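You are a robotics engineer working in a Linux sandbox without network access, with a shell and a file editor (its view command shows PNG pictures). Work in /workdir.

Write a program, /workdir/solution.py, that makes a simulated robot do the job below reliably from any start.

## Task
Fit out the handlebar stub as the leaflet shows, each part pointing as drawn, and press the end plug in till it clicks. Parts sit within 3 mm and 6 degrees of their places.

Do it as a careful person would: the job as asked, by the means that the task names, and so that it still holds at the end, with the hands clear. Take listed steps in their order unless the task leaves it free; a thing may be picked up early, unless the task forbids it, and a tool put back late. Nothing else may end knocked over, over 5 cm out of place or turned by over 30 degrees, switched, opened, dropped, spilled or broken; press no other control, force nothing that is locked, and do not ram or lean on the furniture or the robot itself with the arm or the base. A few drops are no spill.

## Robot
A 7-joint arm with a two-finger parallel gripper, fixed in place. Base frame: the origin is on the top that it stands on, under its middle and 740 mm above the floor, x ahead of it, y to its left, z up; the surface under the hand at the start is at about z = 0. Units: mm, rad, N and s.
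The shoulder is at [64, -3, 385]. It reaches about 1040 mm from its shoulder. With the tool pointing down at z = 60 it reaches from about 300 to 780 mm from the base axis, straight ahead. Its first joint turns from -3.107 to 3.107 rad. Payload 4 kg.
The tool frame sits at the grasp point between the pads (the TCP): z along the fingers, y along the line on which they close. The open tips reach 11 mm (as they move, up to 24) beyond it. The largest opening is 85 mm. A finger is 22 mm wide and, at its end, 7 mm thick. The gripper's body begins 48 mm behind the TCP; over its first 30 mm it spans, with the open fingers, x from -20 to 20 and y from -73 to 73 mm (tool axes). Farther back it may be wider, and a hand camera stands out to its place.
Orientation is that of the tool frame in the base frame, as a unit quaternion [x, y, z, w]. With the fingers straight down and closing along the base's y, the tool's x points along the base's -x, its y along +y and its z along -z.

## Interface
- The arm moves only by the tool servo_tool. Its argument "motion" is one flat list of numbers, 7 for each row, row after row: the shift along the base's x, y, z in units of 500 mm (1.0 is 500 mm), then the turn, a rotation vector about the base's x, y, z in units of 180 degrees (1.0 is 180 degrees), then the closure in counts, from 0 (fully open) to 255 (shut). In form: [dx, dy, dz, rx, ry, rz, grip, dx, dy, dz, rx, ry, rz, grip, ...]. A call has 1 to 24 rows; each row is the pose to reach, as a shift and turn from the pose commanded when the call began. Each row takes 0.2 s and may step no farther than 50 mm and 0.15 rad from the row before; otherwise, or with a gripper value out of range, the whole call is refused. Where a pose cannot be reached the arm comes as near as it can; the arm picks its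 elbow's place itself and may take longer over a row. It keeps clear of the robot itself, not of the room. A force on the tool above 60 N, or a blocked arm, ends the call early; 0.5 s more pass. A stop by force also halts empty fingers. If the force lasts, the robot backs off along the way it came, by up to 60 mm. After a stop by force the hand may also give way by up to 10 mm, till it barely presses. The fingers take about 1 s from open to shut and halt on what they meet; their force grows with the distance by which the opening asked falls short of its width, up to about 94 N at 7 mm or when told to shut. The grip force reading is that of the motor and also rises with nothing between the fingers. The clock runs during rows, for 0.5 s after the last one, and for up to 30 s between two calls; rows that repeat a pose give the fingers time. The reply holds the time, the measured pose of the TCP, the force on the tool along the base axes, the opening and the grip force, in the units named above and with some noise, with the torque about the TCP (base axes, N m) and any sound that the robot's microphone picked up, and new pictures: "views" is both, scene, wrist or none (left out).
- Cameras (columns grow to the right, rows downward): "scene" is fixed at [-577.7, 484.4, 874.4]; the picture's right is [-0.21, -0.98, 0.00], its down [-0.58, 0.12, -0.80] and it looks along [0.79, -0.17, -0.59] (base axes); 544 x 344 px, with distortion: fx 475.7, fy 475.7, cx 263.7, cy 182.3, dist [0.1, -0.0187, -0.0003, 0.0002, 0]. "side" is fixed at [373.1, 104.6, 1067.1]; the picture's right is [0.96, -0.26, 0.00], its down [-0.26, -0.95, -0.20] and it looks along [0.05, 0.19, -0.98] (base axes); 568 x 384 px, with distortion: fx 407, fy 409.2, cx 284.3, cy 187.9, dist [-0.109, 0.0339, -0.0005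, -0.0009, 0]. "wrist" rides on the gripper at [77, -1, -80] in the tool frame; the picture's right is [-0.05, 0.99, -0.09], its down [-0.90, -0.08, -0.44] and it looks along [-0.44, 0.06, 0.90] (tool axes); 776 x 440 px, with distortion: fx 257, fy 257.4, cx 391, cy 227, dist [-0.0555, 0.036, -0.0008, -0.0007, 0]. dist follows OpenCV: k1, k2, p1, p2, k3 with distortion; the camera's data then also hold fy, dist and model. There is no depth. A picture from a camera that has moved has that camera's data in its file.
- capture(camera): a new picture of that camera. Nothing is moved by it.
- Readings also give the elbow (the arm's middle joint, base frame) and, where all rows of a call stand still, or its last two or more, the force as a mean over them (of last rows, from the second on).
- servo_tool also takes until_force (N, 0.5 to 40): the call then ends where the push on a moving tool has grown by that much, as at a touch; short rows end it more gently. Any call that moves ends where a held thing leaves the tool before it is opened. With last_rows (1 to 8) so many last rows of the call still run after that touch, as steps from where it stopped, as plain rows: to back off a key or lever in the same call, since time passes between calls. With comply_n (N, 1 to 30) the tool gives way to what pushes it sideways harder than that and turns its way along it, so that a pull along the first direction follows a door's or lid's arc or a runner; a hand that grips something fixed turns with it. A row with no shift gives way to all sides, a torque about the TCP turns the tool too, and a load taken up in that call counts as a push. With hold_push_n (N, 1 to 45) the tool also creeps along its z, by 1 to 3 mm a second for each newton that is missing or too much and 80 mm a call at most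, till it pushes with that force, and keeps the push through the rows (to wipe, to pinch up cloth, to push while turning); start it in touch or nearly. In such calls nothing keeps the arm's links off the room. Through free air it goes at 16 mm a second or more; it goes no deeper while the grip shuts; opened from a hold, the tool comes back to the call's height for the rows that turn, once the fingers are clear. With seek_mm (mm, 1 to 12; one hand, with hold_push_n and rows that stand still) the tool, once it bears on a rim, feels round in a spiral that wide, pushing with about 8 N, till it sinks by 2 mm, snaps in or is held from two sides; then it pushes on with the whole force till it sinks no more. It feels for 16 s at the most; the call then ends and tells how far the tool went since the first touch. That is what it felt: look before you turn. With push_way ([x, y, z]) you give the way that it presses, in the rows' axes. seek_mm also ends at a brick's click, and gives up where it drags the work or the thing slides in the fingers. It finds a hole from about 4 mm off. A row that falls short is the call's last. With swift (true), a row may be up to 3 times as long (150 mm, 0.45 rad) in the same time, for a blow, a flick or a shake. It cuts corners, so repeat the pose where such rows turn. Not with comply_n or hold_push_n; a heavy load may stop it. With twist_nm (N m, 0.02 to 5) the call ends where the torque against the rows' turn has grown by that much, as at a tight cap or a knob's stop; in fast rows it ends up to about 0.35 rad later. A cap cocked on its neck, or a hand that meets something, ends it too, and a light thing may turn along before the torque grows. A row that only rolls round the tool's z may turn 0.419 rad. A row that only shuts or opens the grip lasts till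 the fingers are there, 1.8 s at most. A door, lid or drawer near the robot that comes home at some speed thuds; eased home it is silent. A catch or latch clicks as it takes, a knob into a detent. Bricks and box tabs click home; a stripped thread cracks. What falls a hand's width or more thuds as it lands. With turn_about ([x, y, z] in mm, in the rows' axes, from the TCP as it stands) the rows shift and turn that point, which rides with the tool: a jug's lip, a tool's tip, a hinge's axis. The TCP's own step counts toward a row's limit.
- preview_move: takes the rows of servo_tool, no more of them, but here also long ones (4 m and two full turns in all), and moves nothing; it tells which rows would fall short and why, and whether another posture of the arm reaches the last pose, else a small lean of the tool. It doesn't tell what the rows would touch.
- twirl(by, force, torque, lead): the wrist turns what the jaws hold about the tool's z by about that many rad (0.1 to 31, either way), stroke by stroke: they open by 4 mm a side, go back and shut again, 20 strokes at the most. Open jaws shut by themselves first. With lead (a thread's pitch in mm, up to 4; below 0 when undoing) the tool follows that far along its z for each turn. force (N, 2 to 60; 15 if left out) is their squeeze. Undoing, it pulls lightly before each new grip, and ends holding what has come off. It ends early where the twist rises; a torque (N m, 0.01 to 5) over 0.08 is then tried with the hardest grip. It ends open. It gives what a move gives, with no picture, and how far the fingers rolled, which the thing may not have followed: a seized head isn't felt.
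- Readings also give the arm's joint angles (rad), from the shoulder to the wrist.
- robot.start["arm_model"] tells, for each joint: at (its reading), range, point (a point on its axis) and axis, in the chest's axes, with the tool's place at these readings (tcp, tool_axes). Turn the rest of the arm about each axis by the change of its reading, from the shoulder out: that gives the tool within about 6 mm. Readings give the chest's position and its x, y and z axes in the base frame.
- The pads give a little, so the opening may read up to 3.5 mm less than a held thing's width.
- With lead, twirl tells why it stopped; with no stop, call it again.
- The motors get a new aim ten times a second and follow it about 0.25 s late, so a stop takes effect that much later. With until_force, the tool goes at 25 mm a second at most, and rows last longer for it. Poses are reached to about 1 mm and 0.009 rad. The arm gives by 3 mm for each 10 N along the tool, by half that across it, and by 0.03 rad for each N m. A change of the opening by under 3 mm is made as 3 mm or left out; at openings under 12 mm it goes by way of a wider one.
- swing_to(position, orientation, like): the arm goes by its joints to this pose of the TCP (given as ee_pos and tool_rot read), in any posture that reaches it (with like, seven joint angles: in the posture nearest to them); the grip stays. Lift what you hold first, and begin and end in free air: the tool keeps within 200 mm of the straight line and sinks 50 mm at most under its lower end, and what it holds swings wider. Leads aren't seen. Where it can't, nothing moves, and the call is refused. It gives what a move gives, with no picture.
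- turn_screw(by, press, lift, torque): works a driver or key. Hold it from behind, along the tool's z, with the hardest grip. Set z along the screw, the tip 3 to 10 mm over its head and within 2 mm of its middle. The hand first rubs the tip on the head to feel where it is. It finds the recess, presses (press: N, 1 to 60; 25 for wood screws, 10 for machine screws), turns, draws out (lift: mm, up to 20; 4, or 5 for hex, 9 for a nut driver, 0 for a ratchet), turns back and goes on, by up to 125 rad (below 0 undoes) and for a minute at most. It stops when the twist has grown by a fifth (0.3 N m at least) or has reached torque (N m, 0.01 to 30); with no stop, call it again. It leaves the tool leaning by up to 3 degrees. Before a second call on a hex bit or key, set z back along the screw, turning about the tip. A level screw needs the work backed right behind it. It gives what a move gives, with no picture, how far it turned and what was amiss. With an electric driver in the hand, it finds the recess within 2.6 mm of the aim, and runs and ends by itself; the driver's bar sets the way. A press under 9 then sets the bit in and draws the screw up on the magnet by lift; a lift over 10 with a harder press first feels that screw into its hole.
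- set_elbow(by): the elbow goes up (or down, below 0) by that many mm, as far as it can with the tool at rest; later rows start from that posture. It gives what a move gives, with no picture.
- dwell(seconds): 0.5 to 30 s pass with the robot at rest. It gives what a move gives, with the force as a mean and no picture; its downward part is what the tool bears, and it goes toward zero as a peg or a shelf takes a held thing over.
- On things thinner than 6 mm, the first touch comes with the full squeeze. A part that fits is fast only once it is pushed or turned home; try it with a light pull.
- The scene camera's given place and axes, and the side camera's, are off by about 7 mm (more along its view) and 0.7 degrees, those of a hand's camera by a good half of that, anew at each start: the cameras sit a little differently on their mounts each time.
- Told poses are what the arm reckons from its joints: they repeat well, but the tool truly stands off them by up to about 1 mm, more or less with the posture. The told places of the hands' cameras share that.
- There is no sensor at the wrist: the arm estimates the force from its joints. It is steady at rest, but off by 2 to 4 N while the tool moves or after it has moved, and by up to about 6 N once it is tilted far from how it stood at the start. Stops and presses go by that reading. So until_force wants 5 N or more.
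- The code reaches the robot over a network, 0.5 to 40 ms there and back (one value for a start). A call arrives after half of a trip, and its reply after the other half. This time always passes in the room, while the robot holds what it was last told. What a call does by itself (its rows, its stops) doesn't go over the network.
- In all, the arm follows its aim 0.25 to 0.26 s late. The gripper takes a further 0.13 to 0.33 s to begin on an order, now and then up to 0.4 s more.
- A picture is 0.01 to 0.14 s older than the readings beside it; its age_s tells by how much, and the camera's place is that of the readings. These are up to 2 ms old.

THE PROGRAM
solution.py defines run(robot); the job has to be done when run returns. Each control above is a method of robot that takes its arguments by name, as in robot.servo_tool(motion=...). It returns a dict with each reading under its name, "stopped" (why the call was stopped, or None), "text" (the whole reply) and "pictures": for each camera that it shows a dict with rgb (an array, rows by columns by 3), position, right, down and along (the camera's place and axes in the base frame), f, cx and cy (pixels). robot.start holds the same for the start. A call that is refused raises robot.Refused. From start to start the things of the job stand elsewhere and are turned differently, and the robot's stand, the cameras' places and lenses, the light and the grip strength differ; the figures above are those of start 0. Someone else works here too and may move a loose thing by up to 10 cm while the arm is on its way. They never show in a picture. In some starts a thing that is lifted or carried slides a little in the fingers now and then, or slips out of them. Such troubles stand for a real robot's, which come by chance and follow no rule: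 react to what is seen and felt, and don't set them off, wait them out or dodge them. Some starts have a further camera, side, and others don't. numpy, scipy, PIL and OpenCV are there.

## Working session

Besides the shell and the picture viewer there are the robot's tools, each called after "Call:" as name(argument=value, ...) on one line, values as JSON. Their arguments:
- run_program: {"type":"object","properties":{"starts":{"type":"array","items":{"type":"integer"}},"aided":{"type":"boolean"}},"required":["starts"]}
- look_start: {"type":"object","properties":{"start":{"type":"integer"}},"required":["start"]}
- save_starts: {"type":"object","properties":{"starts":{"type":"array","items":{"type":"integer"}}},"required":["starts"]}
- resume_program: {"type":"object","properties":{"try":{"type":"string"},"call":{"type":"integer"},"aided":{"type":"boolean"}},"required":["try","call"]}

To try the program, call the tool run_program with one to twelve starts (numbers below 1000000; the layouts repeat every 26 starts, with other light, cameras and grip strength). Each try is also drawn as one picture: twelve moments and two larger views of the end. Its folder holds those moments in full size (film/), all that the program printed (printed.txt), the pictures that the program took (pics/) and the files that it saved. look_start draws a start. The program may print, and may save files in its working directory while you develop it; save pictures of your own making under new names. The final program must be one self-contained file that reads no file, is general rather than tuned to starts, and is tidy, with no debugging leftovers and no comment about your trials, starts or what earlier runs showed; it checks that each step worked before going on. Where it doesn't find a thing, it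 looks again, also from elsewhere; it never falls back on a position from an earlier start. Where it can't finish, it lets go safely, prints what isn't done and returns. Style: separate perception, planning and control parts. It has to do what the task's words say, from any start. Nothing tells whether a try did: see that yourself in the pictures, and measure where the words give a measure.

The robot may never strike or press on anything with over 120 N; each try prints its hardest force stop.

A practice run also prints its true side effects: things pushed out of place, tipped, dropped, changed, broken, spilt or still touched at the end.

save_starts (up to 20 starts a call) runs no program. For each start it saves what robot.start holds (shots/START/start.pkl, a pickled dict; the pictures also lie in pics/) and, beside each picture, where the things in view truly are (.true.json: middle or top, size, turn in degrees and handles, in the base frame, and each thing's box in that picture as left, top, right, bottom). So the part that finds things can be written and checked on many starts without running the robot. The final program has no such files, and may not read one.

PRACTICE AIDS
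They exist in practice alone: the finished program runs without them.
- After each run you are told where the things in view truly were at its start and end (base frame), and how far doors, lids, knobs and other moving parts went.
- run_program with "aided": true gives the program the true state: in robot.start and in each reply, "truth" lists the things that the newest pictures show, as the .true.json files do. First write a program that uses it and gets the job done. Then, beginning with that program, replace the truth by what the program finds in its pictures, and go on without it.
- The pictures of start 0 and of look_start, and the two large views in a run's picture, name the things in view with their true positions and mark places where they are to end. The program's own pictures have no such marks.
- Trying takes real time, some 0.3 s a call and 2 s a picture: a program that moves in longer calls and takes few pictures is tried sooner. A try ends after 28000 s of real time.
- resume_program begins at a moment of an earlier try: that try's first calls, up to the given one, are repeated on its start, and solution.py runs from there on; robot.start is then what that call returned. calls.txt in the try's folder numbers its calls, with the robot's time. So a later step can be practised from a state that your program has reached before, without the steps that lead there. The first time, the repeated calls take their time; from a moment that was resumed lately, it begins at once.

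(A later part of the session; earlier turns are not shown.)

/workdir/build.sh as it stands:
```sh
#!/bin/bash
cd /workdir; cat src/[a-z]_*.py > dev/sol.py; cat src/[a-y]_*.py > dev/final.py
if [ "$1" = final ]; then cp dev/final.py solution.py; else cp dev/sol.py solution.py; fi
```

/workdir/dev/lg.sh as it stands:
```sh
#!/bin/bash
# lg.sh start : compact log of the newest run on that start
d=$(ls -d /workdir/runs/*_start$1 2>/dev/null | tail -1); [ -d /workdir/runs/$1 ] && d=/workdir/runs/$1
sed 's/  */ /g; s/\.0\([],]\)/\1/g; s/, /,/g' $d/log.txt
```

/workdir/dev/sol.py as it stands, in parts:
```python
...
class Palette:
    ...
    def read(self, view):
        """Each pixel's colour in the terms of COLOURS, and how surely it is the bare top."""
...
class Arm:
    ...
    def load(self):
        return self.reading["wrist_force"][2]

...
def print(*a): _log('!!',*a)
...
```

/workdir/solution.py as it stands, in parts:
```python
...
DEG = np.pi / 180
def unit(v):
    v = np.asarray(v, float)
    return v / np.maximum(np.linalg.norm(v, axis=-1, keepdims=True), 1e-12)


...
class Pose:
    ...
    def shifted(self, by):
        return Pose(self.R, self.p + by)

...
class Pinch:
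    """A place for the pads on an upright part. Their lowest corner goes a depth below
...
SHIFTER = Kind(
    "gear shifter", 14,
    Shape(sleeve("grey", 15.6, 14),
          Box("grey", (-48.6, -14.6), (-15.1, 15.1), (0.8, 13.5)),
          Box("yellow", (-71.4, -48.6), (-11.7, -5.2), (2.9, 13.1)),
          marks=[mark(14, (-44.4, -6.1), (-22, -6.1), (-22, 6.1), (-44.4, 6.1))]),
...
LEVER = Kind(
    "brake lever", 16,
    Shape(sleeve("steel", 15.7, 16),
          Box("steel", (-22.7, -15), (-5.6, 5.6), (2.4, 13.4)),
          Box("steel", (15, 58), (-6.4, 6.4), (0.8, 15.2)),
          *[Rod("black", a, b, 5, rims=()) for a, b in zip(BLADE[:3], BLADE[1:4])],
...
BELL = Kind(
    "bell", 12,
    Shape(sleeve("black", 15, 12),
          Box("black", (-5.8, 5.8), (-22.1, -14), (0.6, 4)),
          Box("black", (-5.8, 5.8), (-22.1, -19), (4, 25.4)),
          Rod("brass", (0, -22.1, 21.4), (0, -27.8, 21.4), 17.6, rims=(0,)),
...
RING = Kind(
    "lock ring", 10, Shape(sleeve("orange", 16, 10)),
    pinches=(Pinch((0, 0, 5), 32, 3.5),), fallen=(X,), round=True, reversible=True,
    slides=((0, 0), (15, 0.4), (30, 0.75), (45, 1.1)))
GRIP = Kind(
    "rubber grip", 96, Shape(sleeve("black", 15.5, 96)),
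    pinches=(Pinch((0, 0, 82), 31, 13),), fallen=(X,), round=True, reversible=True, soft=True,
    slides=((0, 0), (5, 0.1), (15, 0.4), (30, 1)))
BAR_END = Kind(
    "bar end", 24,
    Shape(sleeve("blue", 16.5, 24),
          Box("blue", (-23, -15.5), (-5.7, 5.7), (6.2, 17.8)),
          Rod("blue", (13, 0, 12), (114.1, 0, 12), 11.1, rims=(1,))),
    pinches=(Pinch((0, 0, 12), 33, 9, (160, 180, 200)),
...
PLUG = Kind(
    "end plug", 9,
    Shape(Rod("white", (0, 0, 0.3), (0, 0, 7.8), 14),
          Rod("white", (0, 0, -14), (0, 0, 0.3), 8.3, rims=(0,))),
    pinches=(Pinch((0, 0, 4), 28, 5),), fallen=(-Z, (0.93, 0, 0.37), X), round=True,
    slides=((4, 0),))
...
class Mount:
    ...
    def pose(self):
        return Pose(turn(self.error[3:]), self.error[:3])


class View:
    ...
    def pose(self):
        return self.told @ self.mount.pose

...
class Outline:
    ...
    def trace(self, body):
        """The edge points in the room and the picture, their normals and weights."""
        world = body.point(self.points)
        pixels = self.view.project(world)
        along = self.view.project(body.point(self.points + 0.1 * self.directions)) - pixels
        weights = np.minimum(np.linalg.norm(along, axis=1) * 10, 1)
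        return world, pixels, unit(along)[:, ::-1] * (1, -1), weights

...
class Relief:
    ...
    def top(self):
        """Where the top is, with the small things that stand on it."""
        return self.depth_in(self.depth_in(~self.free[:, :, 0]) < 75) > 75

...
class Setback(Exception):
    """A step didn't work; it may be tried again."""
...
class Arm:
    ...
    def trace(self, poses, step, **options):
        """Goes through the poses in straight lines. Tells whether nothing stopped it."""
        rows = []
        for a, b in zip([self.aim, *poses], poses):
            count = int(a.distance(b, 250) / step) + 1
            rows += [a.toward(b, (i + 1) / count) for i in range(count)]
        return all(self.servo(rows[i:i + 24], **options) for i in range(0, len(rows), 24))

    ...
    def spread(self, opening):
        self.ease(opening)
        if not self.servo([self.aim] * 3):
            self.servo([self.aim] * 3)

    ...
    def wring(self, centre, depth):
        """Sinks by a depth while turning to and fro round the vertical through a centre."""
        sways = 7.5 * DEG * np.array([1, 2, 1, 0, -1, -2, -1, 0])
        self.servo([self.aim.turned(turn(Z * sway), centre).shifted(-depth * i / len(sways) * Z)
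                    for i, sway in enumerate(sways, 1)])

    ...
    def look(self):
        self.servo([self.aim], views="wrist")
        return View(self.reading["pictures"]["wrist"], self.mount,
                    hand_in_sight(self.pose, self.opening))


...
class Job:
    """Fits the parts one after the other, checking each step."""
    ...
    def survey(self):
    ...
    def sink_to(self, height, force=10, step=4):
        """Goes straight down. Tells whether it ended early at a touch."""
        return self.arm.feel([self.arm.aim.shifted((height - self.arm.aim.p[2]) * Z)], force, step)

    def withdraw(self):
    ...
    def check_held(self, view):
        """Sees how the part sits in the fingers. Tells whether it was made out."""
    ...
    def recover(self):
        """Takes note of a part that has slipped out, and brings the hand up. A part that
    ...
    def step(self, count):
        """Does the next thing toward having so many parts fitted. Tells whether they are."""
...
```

```bash
cd /workdir && for d in runs/032_* runs/033_*; do echo "== $d"; grep -h 'TRY' $d/log.txt | cut -c1-250 | head -6; done; for r in 039_start9 039_start18 020_start9; do echo == $r; dev/lg.sh $r | grep -A14 '^ rim' | grep -A14 -B1 -m1 'follow hand rubber' | cut -c1-130 | head -12; done
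```

```text
== runs/032_start10
!! TRY 3.0 lean 1 5:2.5/2/F1/z-1/t1 7:2.5/2/F2/z-1/t2 11:2.5/3/F1/z-1/t2 13:2.5/3/F0/z-1/t2 16:2.5/3/F2/z-1/t2 19:2.5/4/F2/z-1/t3 23:2.5/3/F3/z-1/t4 24:2.5/3/F4/z-1/t5 26:2.5/3/F6/z-2/t8 33:2.5/3/F1/z-1/t11 35:3.0/0/F-0/z-237/t92 38:3.0/0/F0/z-239/t9
== runs/032_start9
!! TRY 3.0 lean 1 4:3.1/2/F3/z2/t2 7:2.7/2/F2/z2/t3 10:3.1/2/F2/z1/t4 14:2.7/3/F1/z1/t7 17:2.3/4/F0/z-0/t8 19:2.7/3/F2/z-0/t9 22:-0.0/18/F4/z-0/t10
!! TRY 2.4 lean 1 5:2.3/1/F-0/z1/t6 8:2.3/1/F1/z-0/t8 11:1.9/1/F0/z-0/t10 14:1.9/2/F-0/z-0/t11 17:1.1/6/F1/z-1/t13 18:0.4/9/F5/z-2/t15
!! TRY 3.0 lean 0 4:2.7/3/F1/z1/t1 8:2.3/3/F-0/z1/t1 11:2.7/1/F2/z1/t1 14:0.7/13/F0/z-2/t1
!! TRY 2.4 lean 0 5:2.7/2/F1/z1/t1 8:2.3/4/F1/z1/t1 11:2.3/3/F1/z1/t1 14:2.3/2/F2/z1/t1 16:1.1/10/F2/z-0/t0
!! TRY 3.4 lean 0 5:3.1/2/F0/z1/t1 7:3.5/1/F-0/z2/t1 11:3.1/4/F1/z1/t1 14:3.5/3/F2/z1/t1 17:3.1/3/F3/z1/t1 20:3.1/4/F5/z1/t1 21:3.1/5/F33/z1/t1
== runs/033_start10
!! TRY hook 5 (5,5,10):4.6/3/F1/z5/t10 (5,-1,10):4.6/3/F1/z-1/t10 (2,-1.5,10):4.6/3/F0/z-2/t10 (-1,-2,10):5.1/2/F1/z-2/t9 (0,-2,0):4.6/2/F0/z0/t1 (0,-8,0):4.6/3/F3/z0/t1
!! TRY tap 5 (32,5,0):4.3/3/F-2/z5/t0 (32,-8,0):4.3/2/F-3/z-8/t0 (22,-8,0):4.3/3/F-1/z-8/t2 (32,-8,0):4.3/3/F-2/z-9/t1 (32,5,0):4.3/3/F-2/z4/t1 (0,5,0):4.3/3/F-2/z5/t1 (0,-5,0):4.3/3/F1/z0/t1
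!! TRY hook 7.5 (5,5,10):6.3/5/F-1/z5/t10 (5,-1,10):6.3/5/F-1/z-1/t10 (2,-1.5,10):6.3/5/F-2/z-2/t10 (-1,-2,10):6.3/6/F-0/z-1/t8 (0,-2,0):6.3/5/F-2/z0/t0 (0,-8,0):6.3/5/F2/z0/t0
!! TRY hook 5 (5,5,10):4.6/3/F-2/z5/t10 (5,-1,10):4.6/3/F-1/z-1/t10 (2,-1.5,10):4.6/3/F-2/z-1/t10 (-1,-2,10):4.6/3/F-1/z-2/t9 (0,-2,0):4.6/3/F-0/z0/t1 (0,-8,0):5.1/2/F-0/z0/t1
!! TRY hard 25 (0,3,0):15.6/58/F0/z4/t0 (0,-4,0):15.6/58/F13/z0/t0 (0,4,0):15.6/58/F-1/z2/t0 (5,5,10):15.6/58/F-1/z2/t10 (5,-1,10):15.6/57/F1/z-1/t10 (2,-1.5,10):15.1/61/F2/z-1/t9 (-1,-2,10):15.6/58/F10/z0/t11 (0,-2,0):15.6/58/F11/z0/t0 (0,-8,0):15.6
== runs/033_start18
!! TRY hook 5 (5,5,10):4.7/1/F-0/z6/t10 (5,-1,10):4.7/1/F0/z-0/t10 (2,-1.5,10):4.7/2/F1/z-0/t9 (-1,-2,10):4.7/2/F1/z-0/t9 (0,-2,0):4.7/2/F1/z2/t0 (0,-8,0):3.5/6/F5/z1/t1
== runs/033_start9
!! TRY hook 5 (5,5,10):4.2/3/F1/z4/t10 (5,-1,10):4.2/3/F3/z0/t11 (2,-1.5,10):4.2/3/F1/z0/t9 (-1,-2,10):4.2/3/F2/z1/t8 (0,-2,0):4.6/3/F-0/z2/t1 (0,-8,0):4.6/2/F3/z2/t1
!! TRY tap 5 (32,5,0):4.6/3/F-0/z5/t0 (32,-8,0):4.6/2/F-0/z-8/t0 (22,-8,0):4.6/2/F0/z-8/t1 (32,-8,0):4.6/3/F-0/z-8/t1 (32,5,0):4.6/3/F-0/z5/t1 (0,5,0):4.6/2/F0/z5/t1 (0,-5,0):4.6/3/F3/z2/t1
!! TRY hook 7.5 (5,5,10):6.3/4/F0/z5/t10 (5,-1,10):6.3/4/F4/z0/t10 (2,-1.5,10):6.3/4/F3/z0/t9 (-1,-2,10):6.3/4/F3/z1/t9 (0,-2,0):6.3/4/F-1/z2/t1 (0,-8,0):6.3/5/F4/z2/t1
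!! TRY hook 5 (5,5,10):4.2/2/F-0/z4/t10 (5,-1,10):4.2/2/F3/z1/t10 (2,-1.5,10):4.2/2/F0/z0/t9 (-1,-2,10):4.2/4/F1/z0/t9 (0,-2,0):4.2/2/F0/z2/t1 (0,-8,0):4.2/2/F3/z2/t1
!! TRY hard 25 (0,3,0):14.3/58/F-0/z4/t1 (0,-4,0):14.3/58/F19/z2/t1 (0,4,0):14.3/59/F9/z2/t1 (5,5,10):14.3/59/F-0/z5/t10 (5,-1,10):14.3/58/F14/z2/t10 (2,-1.5,10):14.3/59/F28/z2/t10 (-1,-2,10):13.9/60/F40/z2/t9 (0,-2,0):13.9/61/F45/z2/t2 (0,-8,0):13.9
== 039_start9
 #52 115s servo 1r [0,0,0] -> [491.5,183.5,260.1] F [-1,-0,0] w 29.2 0.0 PIC 
 follow hand rubber grip d [0.1,0.4,-3.6] rot [-0.4,-6.3,0] sup 0.30>0.70 | err [-1,0.4,-0.9] yaw 0.0 tilt 6/7
 #53 118s servo 13r [-9.4,-0,-0.5] -> [482.9,184.3,259.5] F [-0,-1,0] w 29.2 0.0 
 #54 120s servo 8r [0,0,-3.2] -> [482.2,183.6,256.4] F [-0,-0,-0] w 29.2 0.0 
 #55 121s servo 1r [0,0,0] -> [482.3,183.9,256.6] F [-0,0,-1] w 29.2 0.1 PIC 
 follow hand rubber grip d [1,0.2,-3.9] rot [0.4,-6.7,0.1] sup 0.32>0.63 | err [-0.1,0.1,0] yaw 0.0 tilt 7/7
 #56 125s servo 13r [-9.2,0.7,-1.7] -> [473.5,185,255.3] F [-0,-1,0] w 29.2 0.0 
 #57 127s servo 8r [0,0,-3.2] -> [472.6,184.7,251.5] F [-1,0,0] w 29.2 0.1 
 #58 128s servo 1r [0,0,0] -> [472.6,184.7,251.2] F [-1,0,0] w 29.2 0.1 PIC 
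--
 rim 266.7 end [491.4,184,146.2]
 #103 213s servo 7r [0,0,-5] 9 -> [491.6,184,268.1] F [-1,0,5] w 28.3 26.6 
== 039_start18
== 020_start9
```

```bash
cd /workdir && python - <<'EOF'
import glob,re,collections
R=collections.defaultdict(list)
for d in sorted(glob.glob('runs/0[0-4]*')):
    try: L=open(d+'/log.txt').read().split('\n')
    except: continue
    n=int(d.split('/')[1][:3]); s=int(d.split('start')[1])
    if 42<=n<=45: continue
    sc=[float(m[1]) for l in L for m in [re.search(r'^scene.*\] ([01]\.\d+) top',l)] if m]
    if not sc: continue
    for i,l in enumerate(L):
        if 'follow hand rubber' in l:
            m=re.search(r' w (\S+) (\S+)',L[i-1])
            if m: R[s%26,round(sc[0],2)].append(f"{31*sc[0]-float(m[1]):.1f}/{m[2]}"); break
for k in sorted(R,key=lambda k:k[1]): print(k,R[k][:6])
EOF
python - <<'EOF'
import json,glob
out={}
for f in glob.glob('/workdir/shots/*/**/*.true.json',recursive=True):
    s=int(f.split('/')[3]); j=json.load(open(f)); j=j if isinstance(j,list) else j.get('things',[])
    for t in j:
        if 'grip' in t['name']: out[s]=max(t['size'])
print(sorted(out.items()))
EOF
```

```text
(17, 0.91) ['3.8/4.8']
(9, 0.91) ['4.2/2.9', '2.7/1.6', '2.7/1.6', '4.2/3.0', '5.2/3.0', '5.9/4.4']
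(14, 0.93) ['3.5/6.2']
(0, 0.94) ['0.9/1.0']
(22, 0.94) ['4.8/4.0']
(25, 0.94) ['3.5/6.7']
(11, 0.95) ['3.0/2.1']
(16, 0.96) ['3.7/6.7']
(18, 0.96) ['7.1/1.5']
(15, 0.97) ['4.5/2.6']
(18, 0.97) ['7.1/2.3', '1.6/1.5', '4.3/2.3', '2.4/0.5', '4.7/1.1', '5.9/1.6']
(20, 0.98) ['2.9/14.4']
(19, 0.99) ['5.0/2.9']
(13, 1.0) ['3.8/5.2', '1.3/2.2', '3.9/6.5']
(10, 1.0) ['4.5/3.2', '1.6/1.4', '4.5/2.7', '2.2/1.2', '2.5/1.4', '5.5/2.7']
(1, 1.02) ['0.1/1.4']
(8, 1.02) ['3.6/3.2', '2.3/1.3', '2.3/1.4', '4.9/3.1', '4.0/3.3', '4.0/3.3']
(7, 1.03) ['1.0/0.2']
(2, 1.04) ['0.6/0.1']
(24, 1.05) ['5.0/2.6', '16.7/77.9', '4.9/3.2']
(19, 1.06) ['5.1/2.2', '5.2/2.3', '1.5/0.1', '2.4/1.0', '5.2/2.6', '5.2/2.2']
(3, 1.07) ['0.7/0.9']
(12, 1.07) ['3.3/7.1']
(21, 1.07) ['4.5/4.7']
(12, 1.08) ['3.4/8.2']
[(0, 91.0), (1, 98.0), (2, 100.0), (3, 103.0), (4, 96.0), (5, 98.0), (6, 101.0), (7, 98.0), (8, 97.0), (9, 88.0), (10, 96.0), (11, 92.0), (12, 103.0), (13, 96.0), (14, 89.0), (15, 93.0), (16, 92.0), (17, 88.0), (18, 93.0), (19, 102.0), (20, 94.0), (21, 102.0), (22, 91.0), (23, 97.0), (24, 102.0), (25, 92.0), (26, 91.0), (27, 98.0), (28, 100.0), (29, 103.0), (30, 96.0), (31, 98.0), (32, 101.0), (33, 98.0), (34, 97.0), (35, 88.0), (36, 96.0), (37, 92.0), (38, 103.0), (39, 96.0)]
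```

```bash
cd /workdir && cat > dev/x_wring.py <<'EOF'

MODES=(5,7.5,5,4,11,5)
LEAFLET_ORDER=(GRIP,SHIFTER,LEVER,BELL,RING,RING,BAR_END,PLUG)
object.__setattr__(GRIP,'slides',((80,0),))
object.__setattr__(GRIP,'pinches',(Pinch((0,0,84),31,11),))
def _only(self):
    self.survey(); sc=self.scene; arm=self.arm; n=[0]
    def grip(w,soft):
        if not arm.gripping: arm.spread(w-MODES[min(n[0],len(MODES)-1)]); arm.gripping=arm.reading['grip_force']>1.0
        return arm.gripping
    arm.grip=grip
    def thread(rim):
        W=self.hold.grasp.width; mode=MODES[n[0]]; n[0]+=1; T=[]; top=sc.tube_top
        def state(tag):
            t=[t for t in arm.reading['truth'] if 'grip' in t['name']]
            if not t: return T.append(tag+':gone')
            t=t[0]; tl=min(t['tilt'],180-t['tilt'])
            T.append(f"{tag}{W-arm.opening:.1f}/{arm.reading['grip_force']:.0f}/z{t['centre'][2]-48*sc.stub.scale*np.cos(tl*DEG)-top[2]:.0f}/t{tl}")
        try:
            state('air:'); f0=arm.reading['grip_force']; w0=arm.opening; rigid=False
            self.sink_to(rim-1,9,0.8); state('')
            ax=unit(np.cross(arm.pose.R[:,1],Z)); last=0
            for off in (0,0,0.8,-0.8,1.6,-1.6):
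                if off!=last:
                    a=arm.aim; arm.trace([a.shifted(2.5*Z),a.shifted(2.5*Z+(off-last)*ax),a.shifted((off-last)*ax)],1); last=off
                arm.wring(top+off*ax,2.5); state(f'{off}:')
                if arm.opening>W-1.8 or arm.reading['grip_force']>3*f0+4: rigid=True; break
            T.append('RIGID' if rigid else 'NEVER')
        finally: print('TRY',mode,*T)
        self.check_held(arm.look())
        self.hold.offers=0; self.withdraw(); raise Setback('next')
    self.coax_on=thread
    for _ in range(22):
        try:
            if n[0]>=len(MODES) and not self.hold or sc.stack: break
            self.step(1)
        except Impasse: break
        except Setback as e:
            print(e)
    self.recover()
Job.run=_only
EOF
./build.sh; cat dev/x_wring.py >> solution.py
```

```text
(no output)
```

Call:
run_program(starts=[9,35,11,26], aided=true)

```text
start 9: the program ran to its end; ended at 815 s after 382 calls; force stops 0; side effects: none; picture: runs/047_start9/film.png
truly, at the start (base frame, mm): gear shifter middle [670.0, 9.0, -2.0], turned -61.0 degrees; brake lever middle [633.0, 224.0, 40.0], turned 163.0 degrees; brass bell middle [593.0, 85.0, 10.0], turned 94.0 degrees; lock ring middle [805.0, 149.0, -4.0], turned 159.0 degrees; rubber grip middle [436.0, 208.0, 36.0], turned 177.0 degrees; lock ring middle [375.0, 252.0, -4.0], turned -128.0 degrees; blue bar end middle [497.0, 290.0, 3.0], turned 49.0 degrees; end plug middle [377.0, 116.0, 2.0], turned -33.0 degrees
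truly, at the end (base frame, mm): gear shifter middle [670.0, 9.0, -2.0], turned -61.0 degrees; brake lever middle [633.0, 224.0, 40.0], turned 163.0 degrees; brass bell middle [593.0, 85.0, 10.0], turned 94.0 degrees; lock ring middle [805.0, 149.0, -4.0], turned 159.0 degrees; rubber grip middle [523.0, -56.0, 36.0], turned 165.0 degrees; lock ring middle [375.0, 252.0, -4.0], turned -128.0 degrees; blue bar end middle [497.0, 290.0, 3.0], turned 49.0 degrees; end plug middle [377.0, 116.0, 2.0], turned -33.0 degrees

start 35: the program ran to its end; ended at 547 s after 269 calls; force stops 0; side effects: none; picture: runs/047_start35/film.png
truly, at the start (base frame, mm): gear shifter middle [670.0, 9.0, -2.0], turned -61.0 degrees; brake lever middle [633.0, 224.0, 40.0], turned 163.0 degrees; brass bell middle [593.0, 85.0, 10.0], turned 94.0 degrees; lock ring middle [805.0, 149.0, -4.0], turned 159.0 degrees; rubber grip middle [436.0, 208.0, 36.0], turned 177.0 degrees; lock ring middle [375.0, 252.0, -4.0], turned -128.0 degrees; blue bar end middle [497.0, 290.0, 3.0], turned 49.0 degrees; end plug middle [377.0, 116.0, 2.0], turned -33.0 degrees; brass thumb nut middle [202.0, 177.0, 100.0], turned -1.0 degrees; handlebar leaflet middle [642.0, 495.0, 124.0], turned -3.0 degrees; clamping flange middle [202.0, 177.0, 87.0], turned -1.0 degrees; felt wheel middle [202.0, 177.0, 74.0], turned -1.0 degrees; worn wheel middle [202.0, 177.0, 56.0], turned -1.0 degrees
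truly, at the end (base frame, mm): gear shifter middle [670.0, 9.0, -2.0], turned -61.0 degrees; brake lever middle [633.0, 224.0, 40.0], turned 163.0 degrees; brass bell middle [593.0, 85.0, 10.0], turned 94.0 degrees; lock ring middle [805.0, 149.0, -4.0], turned 159.0 degrees; rubber grip middle [523.0, -57.0, 36.0], turned -45.0 degrees; lock ring middle [375.0, 252.0, -4.0], turned -128.0 degrees; blue bar end middle [497.0, 290.0, 3.0], turned 49.0 degrees; end plug middle [377.0, 116.0, 2.0], turned -33.0 degrees

start 11: the program ran to its end; ended at 1091 s after 493 calls; force stops 0; side effects: none; picture: runs/047_start11/film.png
truly, at the start (base frame, mm): gear shifter middle [536.0, -404.0, -2.0], turned -155.0 degrees; brake lever middle [453.0, -377.0, 42.0], turned -108.0 degrees; brass bell middle [295.0, -349.0, 10.0], turned -104.0 degrees; lock ring middle [500.0, -277.0, -4.0], turned 73.0 degrees; rubber grip middle [573.0, -249.0, 37.0], turned -144.0 degrees; lock ring middle [457.0, -85.0, -4.0], turned -51.0 degrees; blue bar end middle [220.0, -165.0, 2.0], turned -54.0 degrees; end plug middle [346.0, -246.0, 2.0], turned -97.0 degrees; handlebar leaflet middle [701.0, -117.0, 115.0], turned -52.0 degrees; brass thumb nut middle [202.0, 25.0, 107.0], turned -52.0 degrees; clamping flange middle [202.0, 25.0, 93.0], turned -52.0 degrees; felt wheel middle [202.0, 25.0, 79.0], turned -52.0 degrees; worn wheel middle [202.0, 25.0, 60.0], turned -52.0 degrees; arbor shaft middle [202.0, 25.0, 57.0], turned -52.0 degrees
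truly, at the end (base frame, mm): gear shifter middle [535.0, -405.0, -2.0], turned -155.0 degrees; brake lever middle [454.0, -378.0, 42.0], turned -108.0 degrees; brass bell middle [295.0, -349.0, 10.0], turned -104.0 degrees; lock ring middle [502.0, -281.0, -4.0], turned 76.0 degrees; rubber grip middle [526.0, -185.0, 37.0], turned 164.0 degrees; lock ring middle [457.0, -85.0, -4.0], turned -51.0 degrees; blue bar end middle [220.0, -165.0, 2.0], turned -54.0 degrees; end plug middle [346.0, -246.0, 2.0], turned -97.0 degrees; handlebar leaflet middle [701.0, -117.0, 115.0], turned -52.0 degrees; brass thumb nut middle [202.0, 25.0, 107.0], turned -52.0 degrees; clamping flange middle [202.0, 25.0, 93.0], turned -52.0 degrees

start 26: the program ran to its end; ended at 490 s after 243 calls; force stops 0; side effects: none; picture: runs/047_start26/film.png
truly, at the start (base frame, mm): gear shifter middle [436.0, 219.0, 7.0], turned 64.0 degrees; brake lever middle [479.0, 441.0, 50.0], turned -68.0 degrees; brass bell middle [288.0, 412.0, 19.0], turned -139.0 degrees; lock ring middle [657.0, 321.0, 5.0], turned -64.0 degrees; rubber grip middle [143.0, 333.0, 45.0], turned 31.0 degrees; lock ring middle [538.0, 163.0, 5.0], turned 38.0 degrees; blue bar end middle [617.0, 238.0, 11.0], turned 12.0 degrees; end plug middle [382.0, 394.0, 11.0], turned -112.0 degrees; brass thumb nut middle [83.0, 282.0, 110.0], turned 6.0 degrees
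truly, at the end (base frame, mm): gear shifter middle [436.0, 219.0, 7.0], turned 64.0 degrees; brake lever middle [479.0, 441.0, 50.0], turned -68.0 degrees; brass bell middle [288.0, 412.0, 19.0], turned -139.0 degrees; lock ring middle [657.0, 321.0, 5.0], turned -64.0 degrees; rubber grip middle [576.0, 56.0, 45.0], turned 15.0 degrees; lock ring middle [538.0, 163.0, 5.0], turned 38.0 degrees; blue bar end middle [617.0, 238.0, 11.0], turned 12.0 degrees; end plug middle [382.0, 394.0, 11.0], turned -112.0 degrees
```

```bash
cd /workdir && for s in 9 35 11 26; do dev/lg.sh $s | grep -E '!!|thud' | grep -v next | cut -c1-220 | head -14; echo; done
```

```text
!! TRY 5 air:4.2/2/z4/t0 4.6/3/z2/t0 0:4.6/2/z2/t0 0:4.6/2/z2/t0 0.8:0.7/24/z0/t0 RIGID
!! TRY 7.5 air:6.3/3/z4/t0 6.3/4/z2/t1 0:6.3/4/z2/t1 0:6.3/5/z2/t0 0.8:6.3/3/z2/t0 -0.8:6.3/4/z2/t0 1.6:6.3/4/z2/t0 -1.6:6.3/4/z2/t0 NEVER
!! TRY 5 air:4.6/2/z4/t0 4.6/3/z2/t0 0:4.6/2/z2/t1 0:4.6/2/z2/t1 0.8:4.6/3/z2/t1 -0.8:4.6/2/z2/t1 1.6:4.6/2/z2/t0 -1.6:4.6/2/z2/t1 NEVER
 #157 328s swing -> [497.5,170.6,340] F [-0,1,2] w 24.4 0.0 thud,thud,thud the held thing left the tool; the commanded pose is now the measured one 
!! it slipped out of the fingers
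!! it slid in the fingers
!! TRY 4 air:5.5/3/z4/t0 5.5/3/z2/t0 0:5.5/3/z2/t0 0:5.5/3/z2/t0 0.8:5.5/3/z2/t1 -0.8:5.5/3/z2/t1 1.6:5.5/3/z2/t1 -1.6:5.5/3/z2/t0 NEVER
 #253 537s servo 18r [0.2,0.3,258.4] -> [534.7,-56.1,223] F [1,0,1] w 17.6 0.1 thud stopped in row 10: the held thing left the tool; the commanded pose is now the measured one 
!! it slipped out of the fingers
!! TRY 11 air:9.1/8/z4/t0 9.1/8/z2/t0 0:9.1/8/z2/t0 0:8.7/8/z2/t0 0.8:9.1/8/z2/t0 -0.8:8.7/8/z2/t0 1.6:9.1/8/z2/t1 -1.6:8.7/8/z2/t0 NEVER
!! TRY 5 air:4.6/2/z4/t0 4.6/3/z2/t1 0:4.6/3/z2/t1 0:4.6/2/z2/t1 0.8:4.6/2/z2/t0 -0.8:4.6/2/z2/t1 1.6:4.6/3/z2/t1 -1.6:4.6/2/z2/t1 NEVER

!! TRY 5 air:4.1/6/z3/t0 4.1/6/z0/t0 0:0.7/27/z-3/t0 RIGID
 #52 116s swing -> [532.4,17.4,342.4] F [1,-1,-0] w 23.7 0.2 thud,thud the held thing left the tool; the commanded pose is now the measured one 
!! it slipped out of the fingers
!! TRY 7.5 air:5.6/10/z3/t0 5.6/10/z0/t0 0:5.6/10/z0/t0 0:5.6/10/z0/t0 0.8:5.6/10/z0/t0 -0.8:5.6/10/z0/t0 1.6:5.6/10/z0/t0 -1.6:5.6/10/z0/t0 NEVER
!! TRY 5 air:3.7/6/z5/t1 3.7/6/z0/t1 0:0.7/30/z-2/t1 RIGID
!! TRY 4 air:3.3/5/z4/t0 3.3/5/z-1/t0 0:0.7/19/z-3/t1 RIGID
!! TRY 11 air:7.8/17/z4/t0 7.8/18/z0/t0 0:7.8/19/z0/t0 0:7.8/18/z0/t0 0.8:7.8/19/z0/t0 -0.8:7.8/18/z0/t0 1.6:7.8/18/z0/t1 -1.6:7.8/18/z0/t1 NEVER
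!! it slipped out of the fingers
!! TRY 5 air:4.1/6/z3/t0 4.1/6/z0/t0 0:0.4/26/z-2/t0 RIGID

!! TRY 5 air:3.9/3/z4/t1 3.0/4/z-0/t1 0:0.3/13/z-2/t1 RIGID
!! TRY 7.5 air:5.6/5/z4/t0 5.6/6/z1/t0 0:1.1/15/z-0/t1 RIGID
 #88 194s swing -> [382.5,-343.5,349.5] F [-1,0,-2] w 23.9 1.1 thud 
 #89 195s swing -> [382.5,-343.3,349.4] F [-1,-1,-2] w 21.6 0.0 thud the held thing left the tool; the commanded pose is now the measured one 
!! it slipped out of the fingers
!! TRY 5 air:3.9/3/z4/t0 1.4/8/z-0/t0 0:0.3/12/z-3/t0 RIGID
!! TRY 4 air:3.0/2/z4/t0 1.1/6/z-0/t0 0:0.7/7/z-3/t0 RIGID
!! it slipped out of the fingers
!! TRY 11 air:7.5/8/z4/t0 7.2/9/z1/t0 0:7.2/8/z1/t0 0:7.2/9/z1/t1 0.8:7.5/8/z1/t0 -0.8:7.2/8/z1/t0 1.6:7.2/8/z1/t1 -1.6:7.2/8/z1/t0 NEVER
!! the fingers didn't get hold of it
 #294 625s swing -> [393.5,-247.9,352] F [-2,-1,0] w 23.9 0.0 thud,thud the held thing left the tool; the commanded pose is now the measured one 
!! it slipped out of the fingers
!! it slid in the fingers
!! it slipped out of the fingers

!! TRY 5 air:6.8/7/z4/t0 6.8/6/z1/t0 0:6.8/7/z1/t0 0:6.8/6/z1/t0 0.8:6.8/7/z1/t0 -0.8:6.8/6/z1/t1 1.6:6.8/6/z1/t0 -1.6:6.8/6/z1/t0 NEVER
!! TRY 7.5 air:7.6/9/z4/t0 7.6/10/z1/t0 0:8.0/8/z1/t0 0:8.0/8/z1/t0 0.8:8.0/9/z1/t0 -0.8:8.0/9/z1/t0 1.6:8.0/9/z1/t0 -1.6:8.0/9/z1/t0 NEVER
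!! TRY 5 air:5.6/5/z4/t0 5.6/5/z1/t0 0:5.6/5/z1/t0 0:5.6/5/z1/t0 0.8:5.6/5/z1/t1 -0.8:5.6/5/z1/t1 1.6:5.6/4/z1/t0 -1.6:5.6/4/z1/t0 NEVER
!! TRY 4 air:4.4/3/z5/t0 4.4/4/z1/t0 0:0.9/18/z0/t1 RIGID
!! TRY 11 air:9.1/12/z4/t0 9.1/12/z1/t0 0:9.1/12/z1/t0 0:9.1/12/z1/t0 0.8:9.1/13/z1/t0 -0.8:9.1/11/z1/t1 1.6:9.1/12/z1/t1 -1.6:9.1/12/z1/t1 NEVER
!! TRY 5 air:5.2/4/z4/t0 5.2/5/z1/t0 0:0.5/21/z0/t1 RIGID
```

```bash
cd /workdir && cp -r src dev/src_old2 && cat src/c_vision.py | sed -n '95,231p'; cat dev/ed.py
```

```text
        """The edge points in the room and the picture, their normals and weights."""
        world = body.point(self.points)
        pixels = self.view.project(world)
        along = self.view.project(body.point(self.points + 0.1 * self.directions)) - pixels
        weights = np.minimum(np.linalg.norm(along, axis=1) * 10, 1)
        return world, pixels, unit(along)[:, ::-1] * (1, -1), weights

    def edges_near(self, pixels, normals, reach):
        """Offsets along the normals, and how surely the picture has an edge at each."""
        steps = np.arange(-np.ceil(reach) - 1, np.ceil(reach) + 1.1, 0.5)
        line = pixels[:, None] + steps[:, None] * normals[:, None]
        aside = normals[:, None, ::-1] * (1, -1)
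        left, middle, right = (sample(self.view.tone, line + k * aside) for k in (-1, 0, 1))
        mean = (left + middle + right) / 3
        across = np.linalg.norm(mean[:, 2:] - mean[:, :-2], axis=2)
        along = np.linalg.norm(right - left, axis=2)[:, 2:-2] / 2
        before, here, after = across[:, :-2], across[:, 1:-1], across[:, 2:]
        peak = (here > before) & (here >= after)
        fine = 0.25 * (after - before) / np.maximum(2 * here - before - after, 1e-9)
        floor = 1.8 * self.view.grain + 0.5 + 0.03 * mean[:, 2:-2].mean(2)
        sure = (here ** 2 / (here ** 2 + 2 * along ** 2 + floor ** 2)) ** 2
        return steps[2:-2] + fine * peak, sure * peak

    def match(self, body, blur):
        """Points, their pull in px per mm of shift, the offsets found and weights."""
        world, pixels, normals, weights = self.trace(body)
        pull = np.stack([((self.view.project(world + 0.1 * e) - pixels) * normals).sum(1)
                         for e in (X, Y, Z)], 1) * 10
        offsets, sure = self.edges_near(pixels, normals, 2.5 * blur)
        votes = sure * np.exp(-0.5 * (offsets / blur) ** 2)
        total = votes.sum(1) + 1e-9
        return world, pull, (votes * offsets).sum(1) / total, weights * total / (total + 0.2)

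    def support(self, body):
        """How much of the outline lies on edges of the picture, and how much there is."""
        _, pixels, normals, weights = self.trace(body)
        offsets, sure = self.edges_near(pixels, normals, 2.5)
        return (sure * np.exp(-0.5 * offsets ** 2)).max(1) @ weights, weights.sum()


def outlines_of(body, views, screens):
    found = []
    for view in views:
        pixel = np.linalg.norm(body.middle - view.pose.p) / view.focus[0]
        points, directions = body.shape.edges(body.own(view.pose.p), 1.5 if pixel < 0.9 else 2.5)
        seen = view.shows(body.point(points), screens)
        if seen.sum() > 12:
            found.append(Outline(view, points[seen], directions[seen]))
    return found


def pad_outline(view):
    return Outline(view, *np.hsplit(OPEN_PAD_EDGES, 2))


def support(body, views, screens=()):
    """The share of the body's outline that the pictures bear out."""
    sums = np.sum([(0, 5)] + [o.support(body) for o in outlines_of(body, views, screens)], 0)
    return sums[0] / sums[1]


class LeastSquares:
    """Weighted equations for unknowns that are expected within a leeway of some values."""

    def __init__(self, leeway, expected):
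        self.normal = np.diag(2 / np.maximum(leeway, 1e-6) ** 2)
        self.slope = self.normal @ expected

    def add(self, effect, offsets, weights, unknowns=np.arange(6)):
        self.normal[np.ix_(unknowns, unknowns)] += effect.T @ (effect * weights[:, None])
        self.slope[unknowns] += effect.T @ (offsets * weights)

    def solve(self):
        return np.linalg.solve(self.normal, self.slope)


def refine(body, views, leeway, blurs, screens=(), frame=None):
    """Moves the body onto the edges in the pictures. The leeway tells how far it may
    be off along and round the axes of the frame, the blurs (px) how far edges attract."""
    frame = frame or Pose(p=body.middle)
    first, change = body.pose, np.zeros(6)
    for blur in blurs:
        outlines = outlines_of(body, views, screens)
        for _ in range(3):
            equations = LeastSquares(leeway, -change)
            for outline in outlines:
                world, pull, *found = outline.match(body, blur)
                twist = np.cross(world - frame(change[:3]), pull)
                equations.add(np.hstack([pull @ frame.R, twist @ frame.R]), *found)
            change += equations.solve()
            shift, spin = change.reshape(2, 3) @ frame.R.T
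            body = body.at(first.turned(turn(spin), frame.p).shifted(shift))
    return body


def camera_effect(view, world, pull):
    """How matched points move in the picture as the camera shifts and turns on its mount."""
    return np.hstack([-pull @ view.pose.R, np.cross(view.pose.p - world, pull) @ view.pose.R])


def calibrate(bodies, views, blurs):
    """Fits the camera's mount to the open fingers and to bodies that stand on one top,
    and with it the bodies' places and their common size."""
    mount, count = views[0].mount, 3 * len(bodies) + 8
    leeway = np.array([10, 10, 0.2] * len(bodies) + [10, 0.1, 4, 4, 5] + [0.3 * DEG] * 3)
    for blur in blurs:
        outlines = [outlines_of(b, views, [o for o in bodies if o is not b]) for b in bodies]
        for _ in range(3):
            equations = LeastSquares(leeway, np.r_[np.zeros(count - 6), -mount.error])
            for view in views:
                world, pull, *found = pad_outline(view).match(view.hand, blur)
                equations.add(camera_effect(view, world, pull), *found, np.r_[-6:0])
            for i, body in enumerate(bodies):
                for outline in outlines[i]:
                    world, pull, *found = outline.match(body, blur)
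                    lever = world - body.pose.p
                    effect = np.column_stack([
                        pull[:, :2], np.cross(lever, pull)[:, 2], pull[:, 2], (lever * pull).sum(1),
                        camera_effect(outline.view, world, pull)])
                    equations.add(effect, *found, np.r_[3 * i:3 * i + 3, -8:0])
            step = equations.solve()
            rise, growth = step[-8:-6]
            bodies = [Body(b.shape, Pose(turn(Z * yaw) @ b.pose.R, b.pose.p + (x, y, rise)),
                           b.scale * (1 + growth))
                      for b, (x, y, yaw) in zip(bodies, step[:-8].reshape(-1, 3))]
            mount.error += step[-6:]
    return bodies


def calibrate_on_fingers(views):
    """A first fit of the camera's mount, which may be far off along its view."""
    mount, tries = views[0].mount, []
    for along in (-15, 0, 15):
        mount.error = np.array([0, 0, along, 0, 0, 0], float)
        calibrate([], views, (9, 6, 4, 2.5, 1.5, 1))
        tries.append((sum(pad_outline(v).support(v.hand)[0] for v in views), mount.error))
    mount.error = max(tries, key=lambda result: result[0])[1]
def sub(f,a,b):
    f='/workdir/src/'+f.removesuffix('.py')+'.py'; s=open(f).read(); assert s.count(a)==1,(f,a,s.count(a)); open(f,'w').write(s.replace(a,b))
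def between(f,a,b,new):
    f='/workdir/src/'+f.removesuffix('.py')+'.py'; s=open(f).read(); assert s.count(a)==1,(f,a,s.count(a)); i=s.index(a); j=s.index(b,i+1) if b else len(s); open(f,'w').write(s[:i]+new+s[j:])
```

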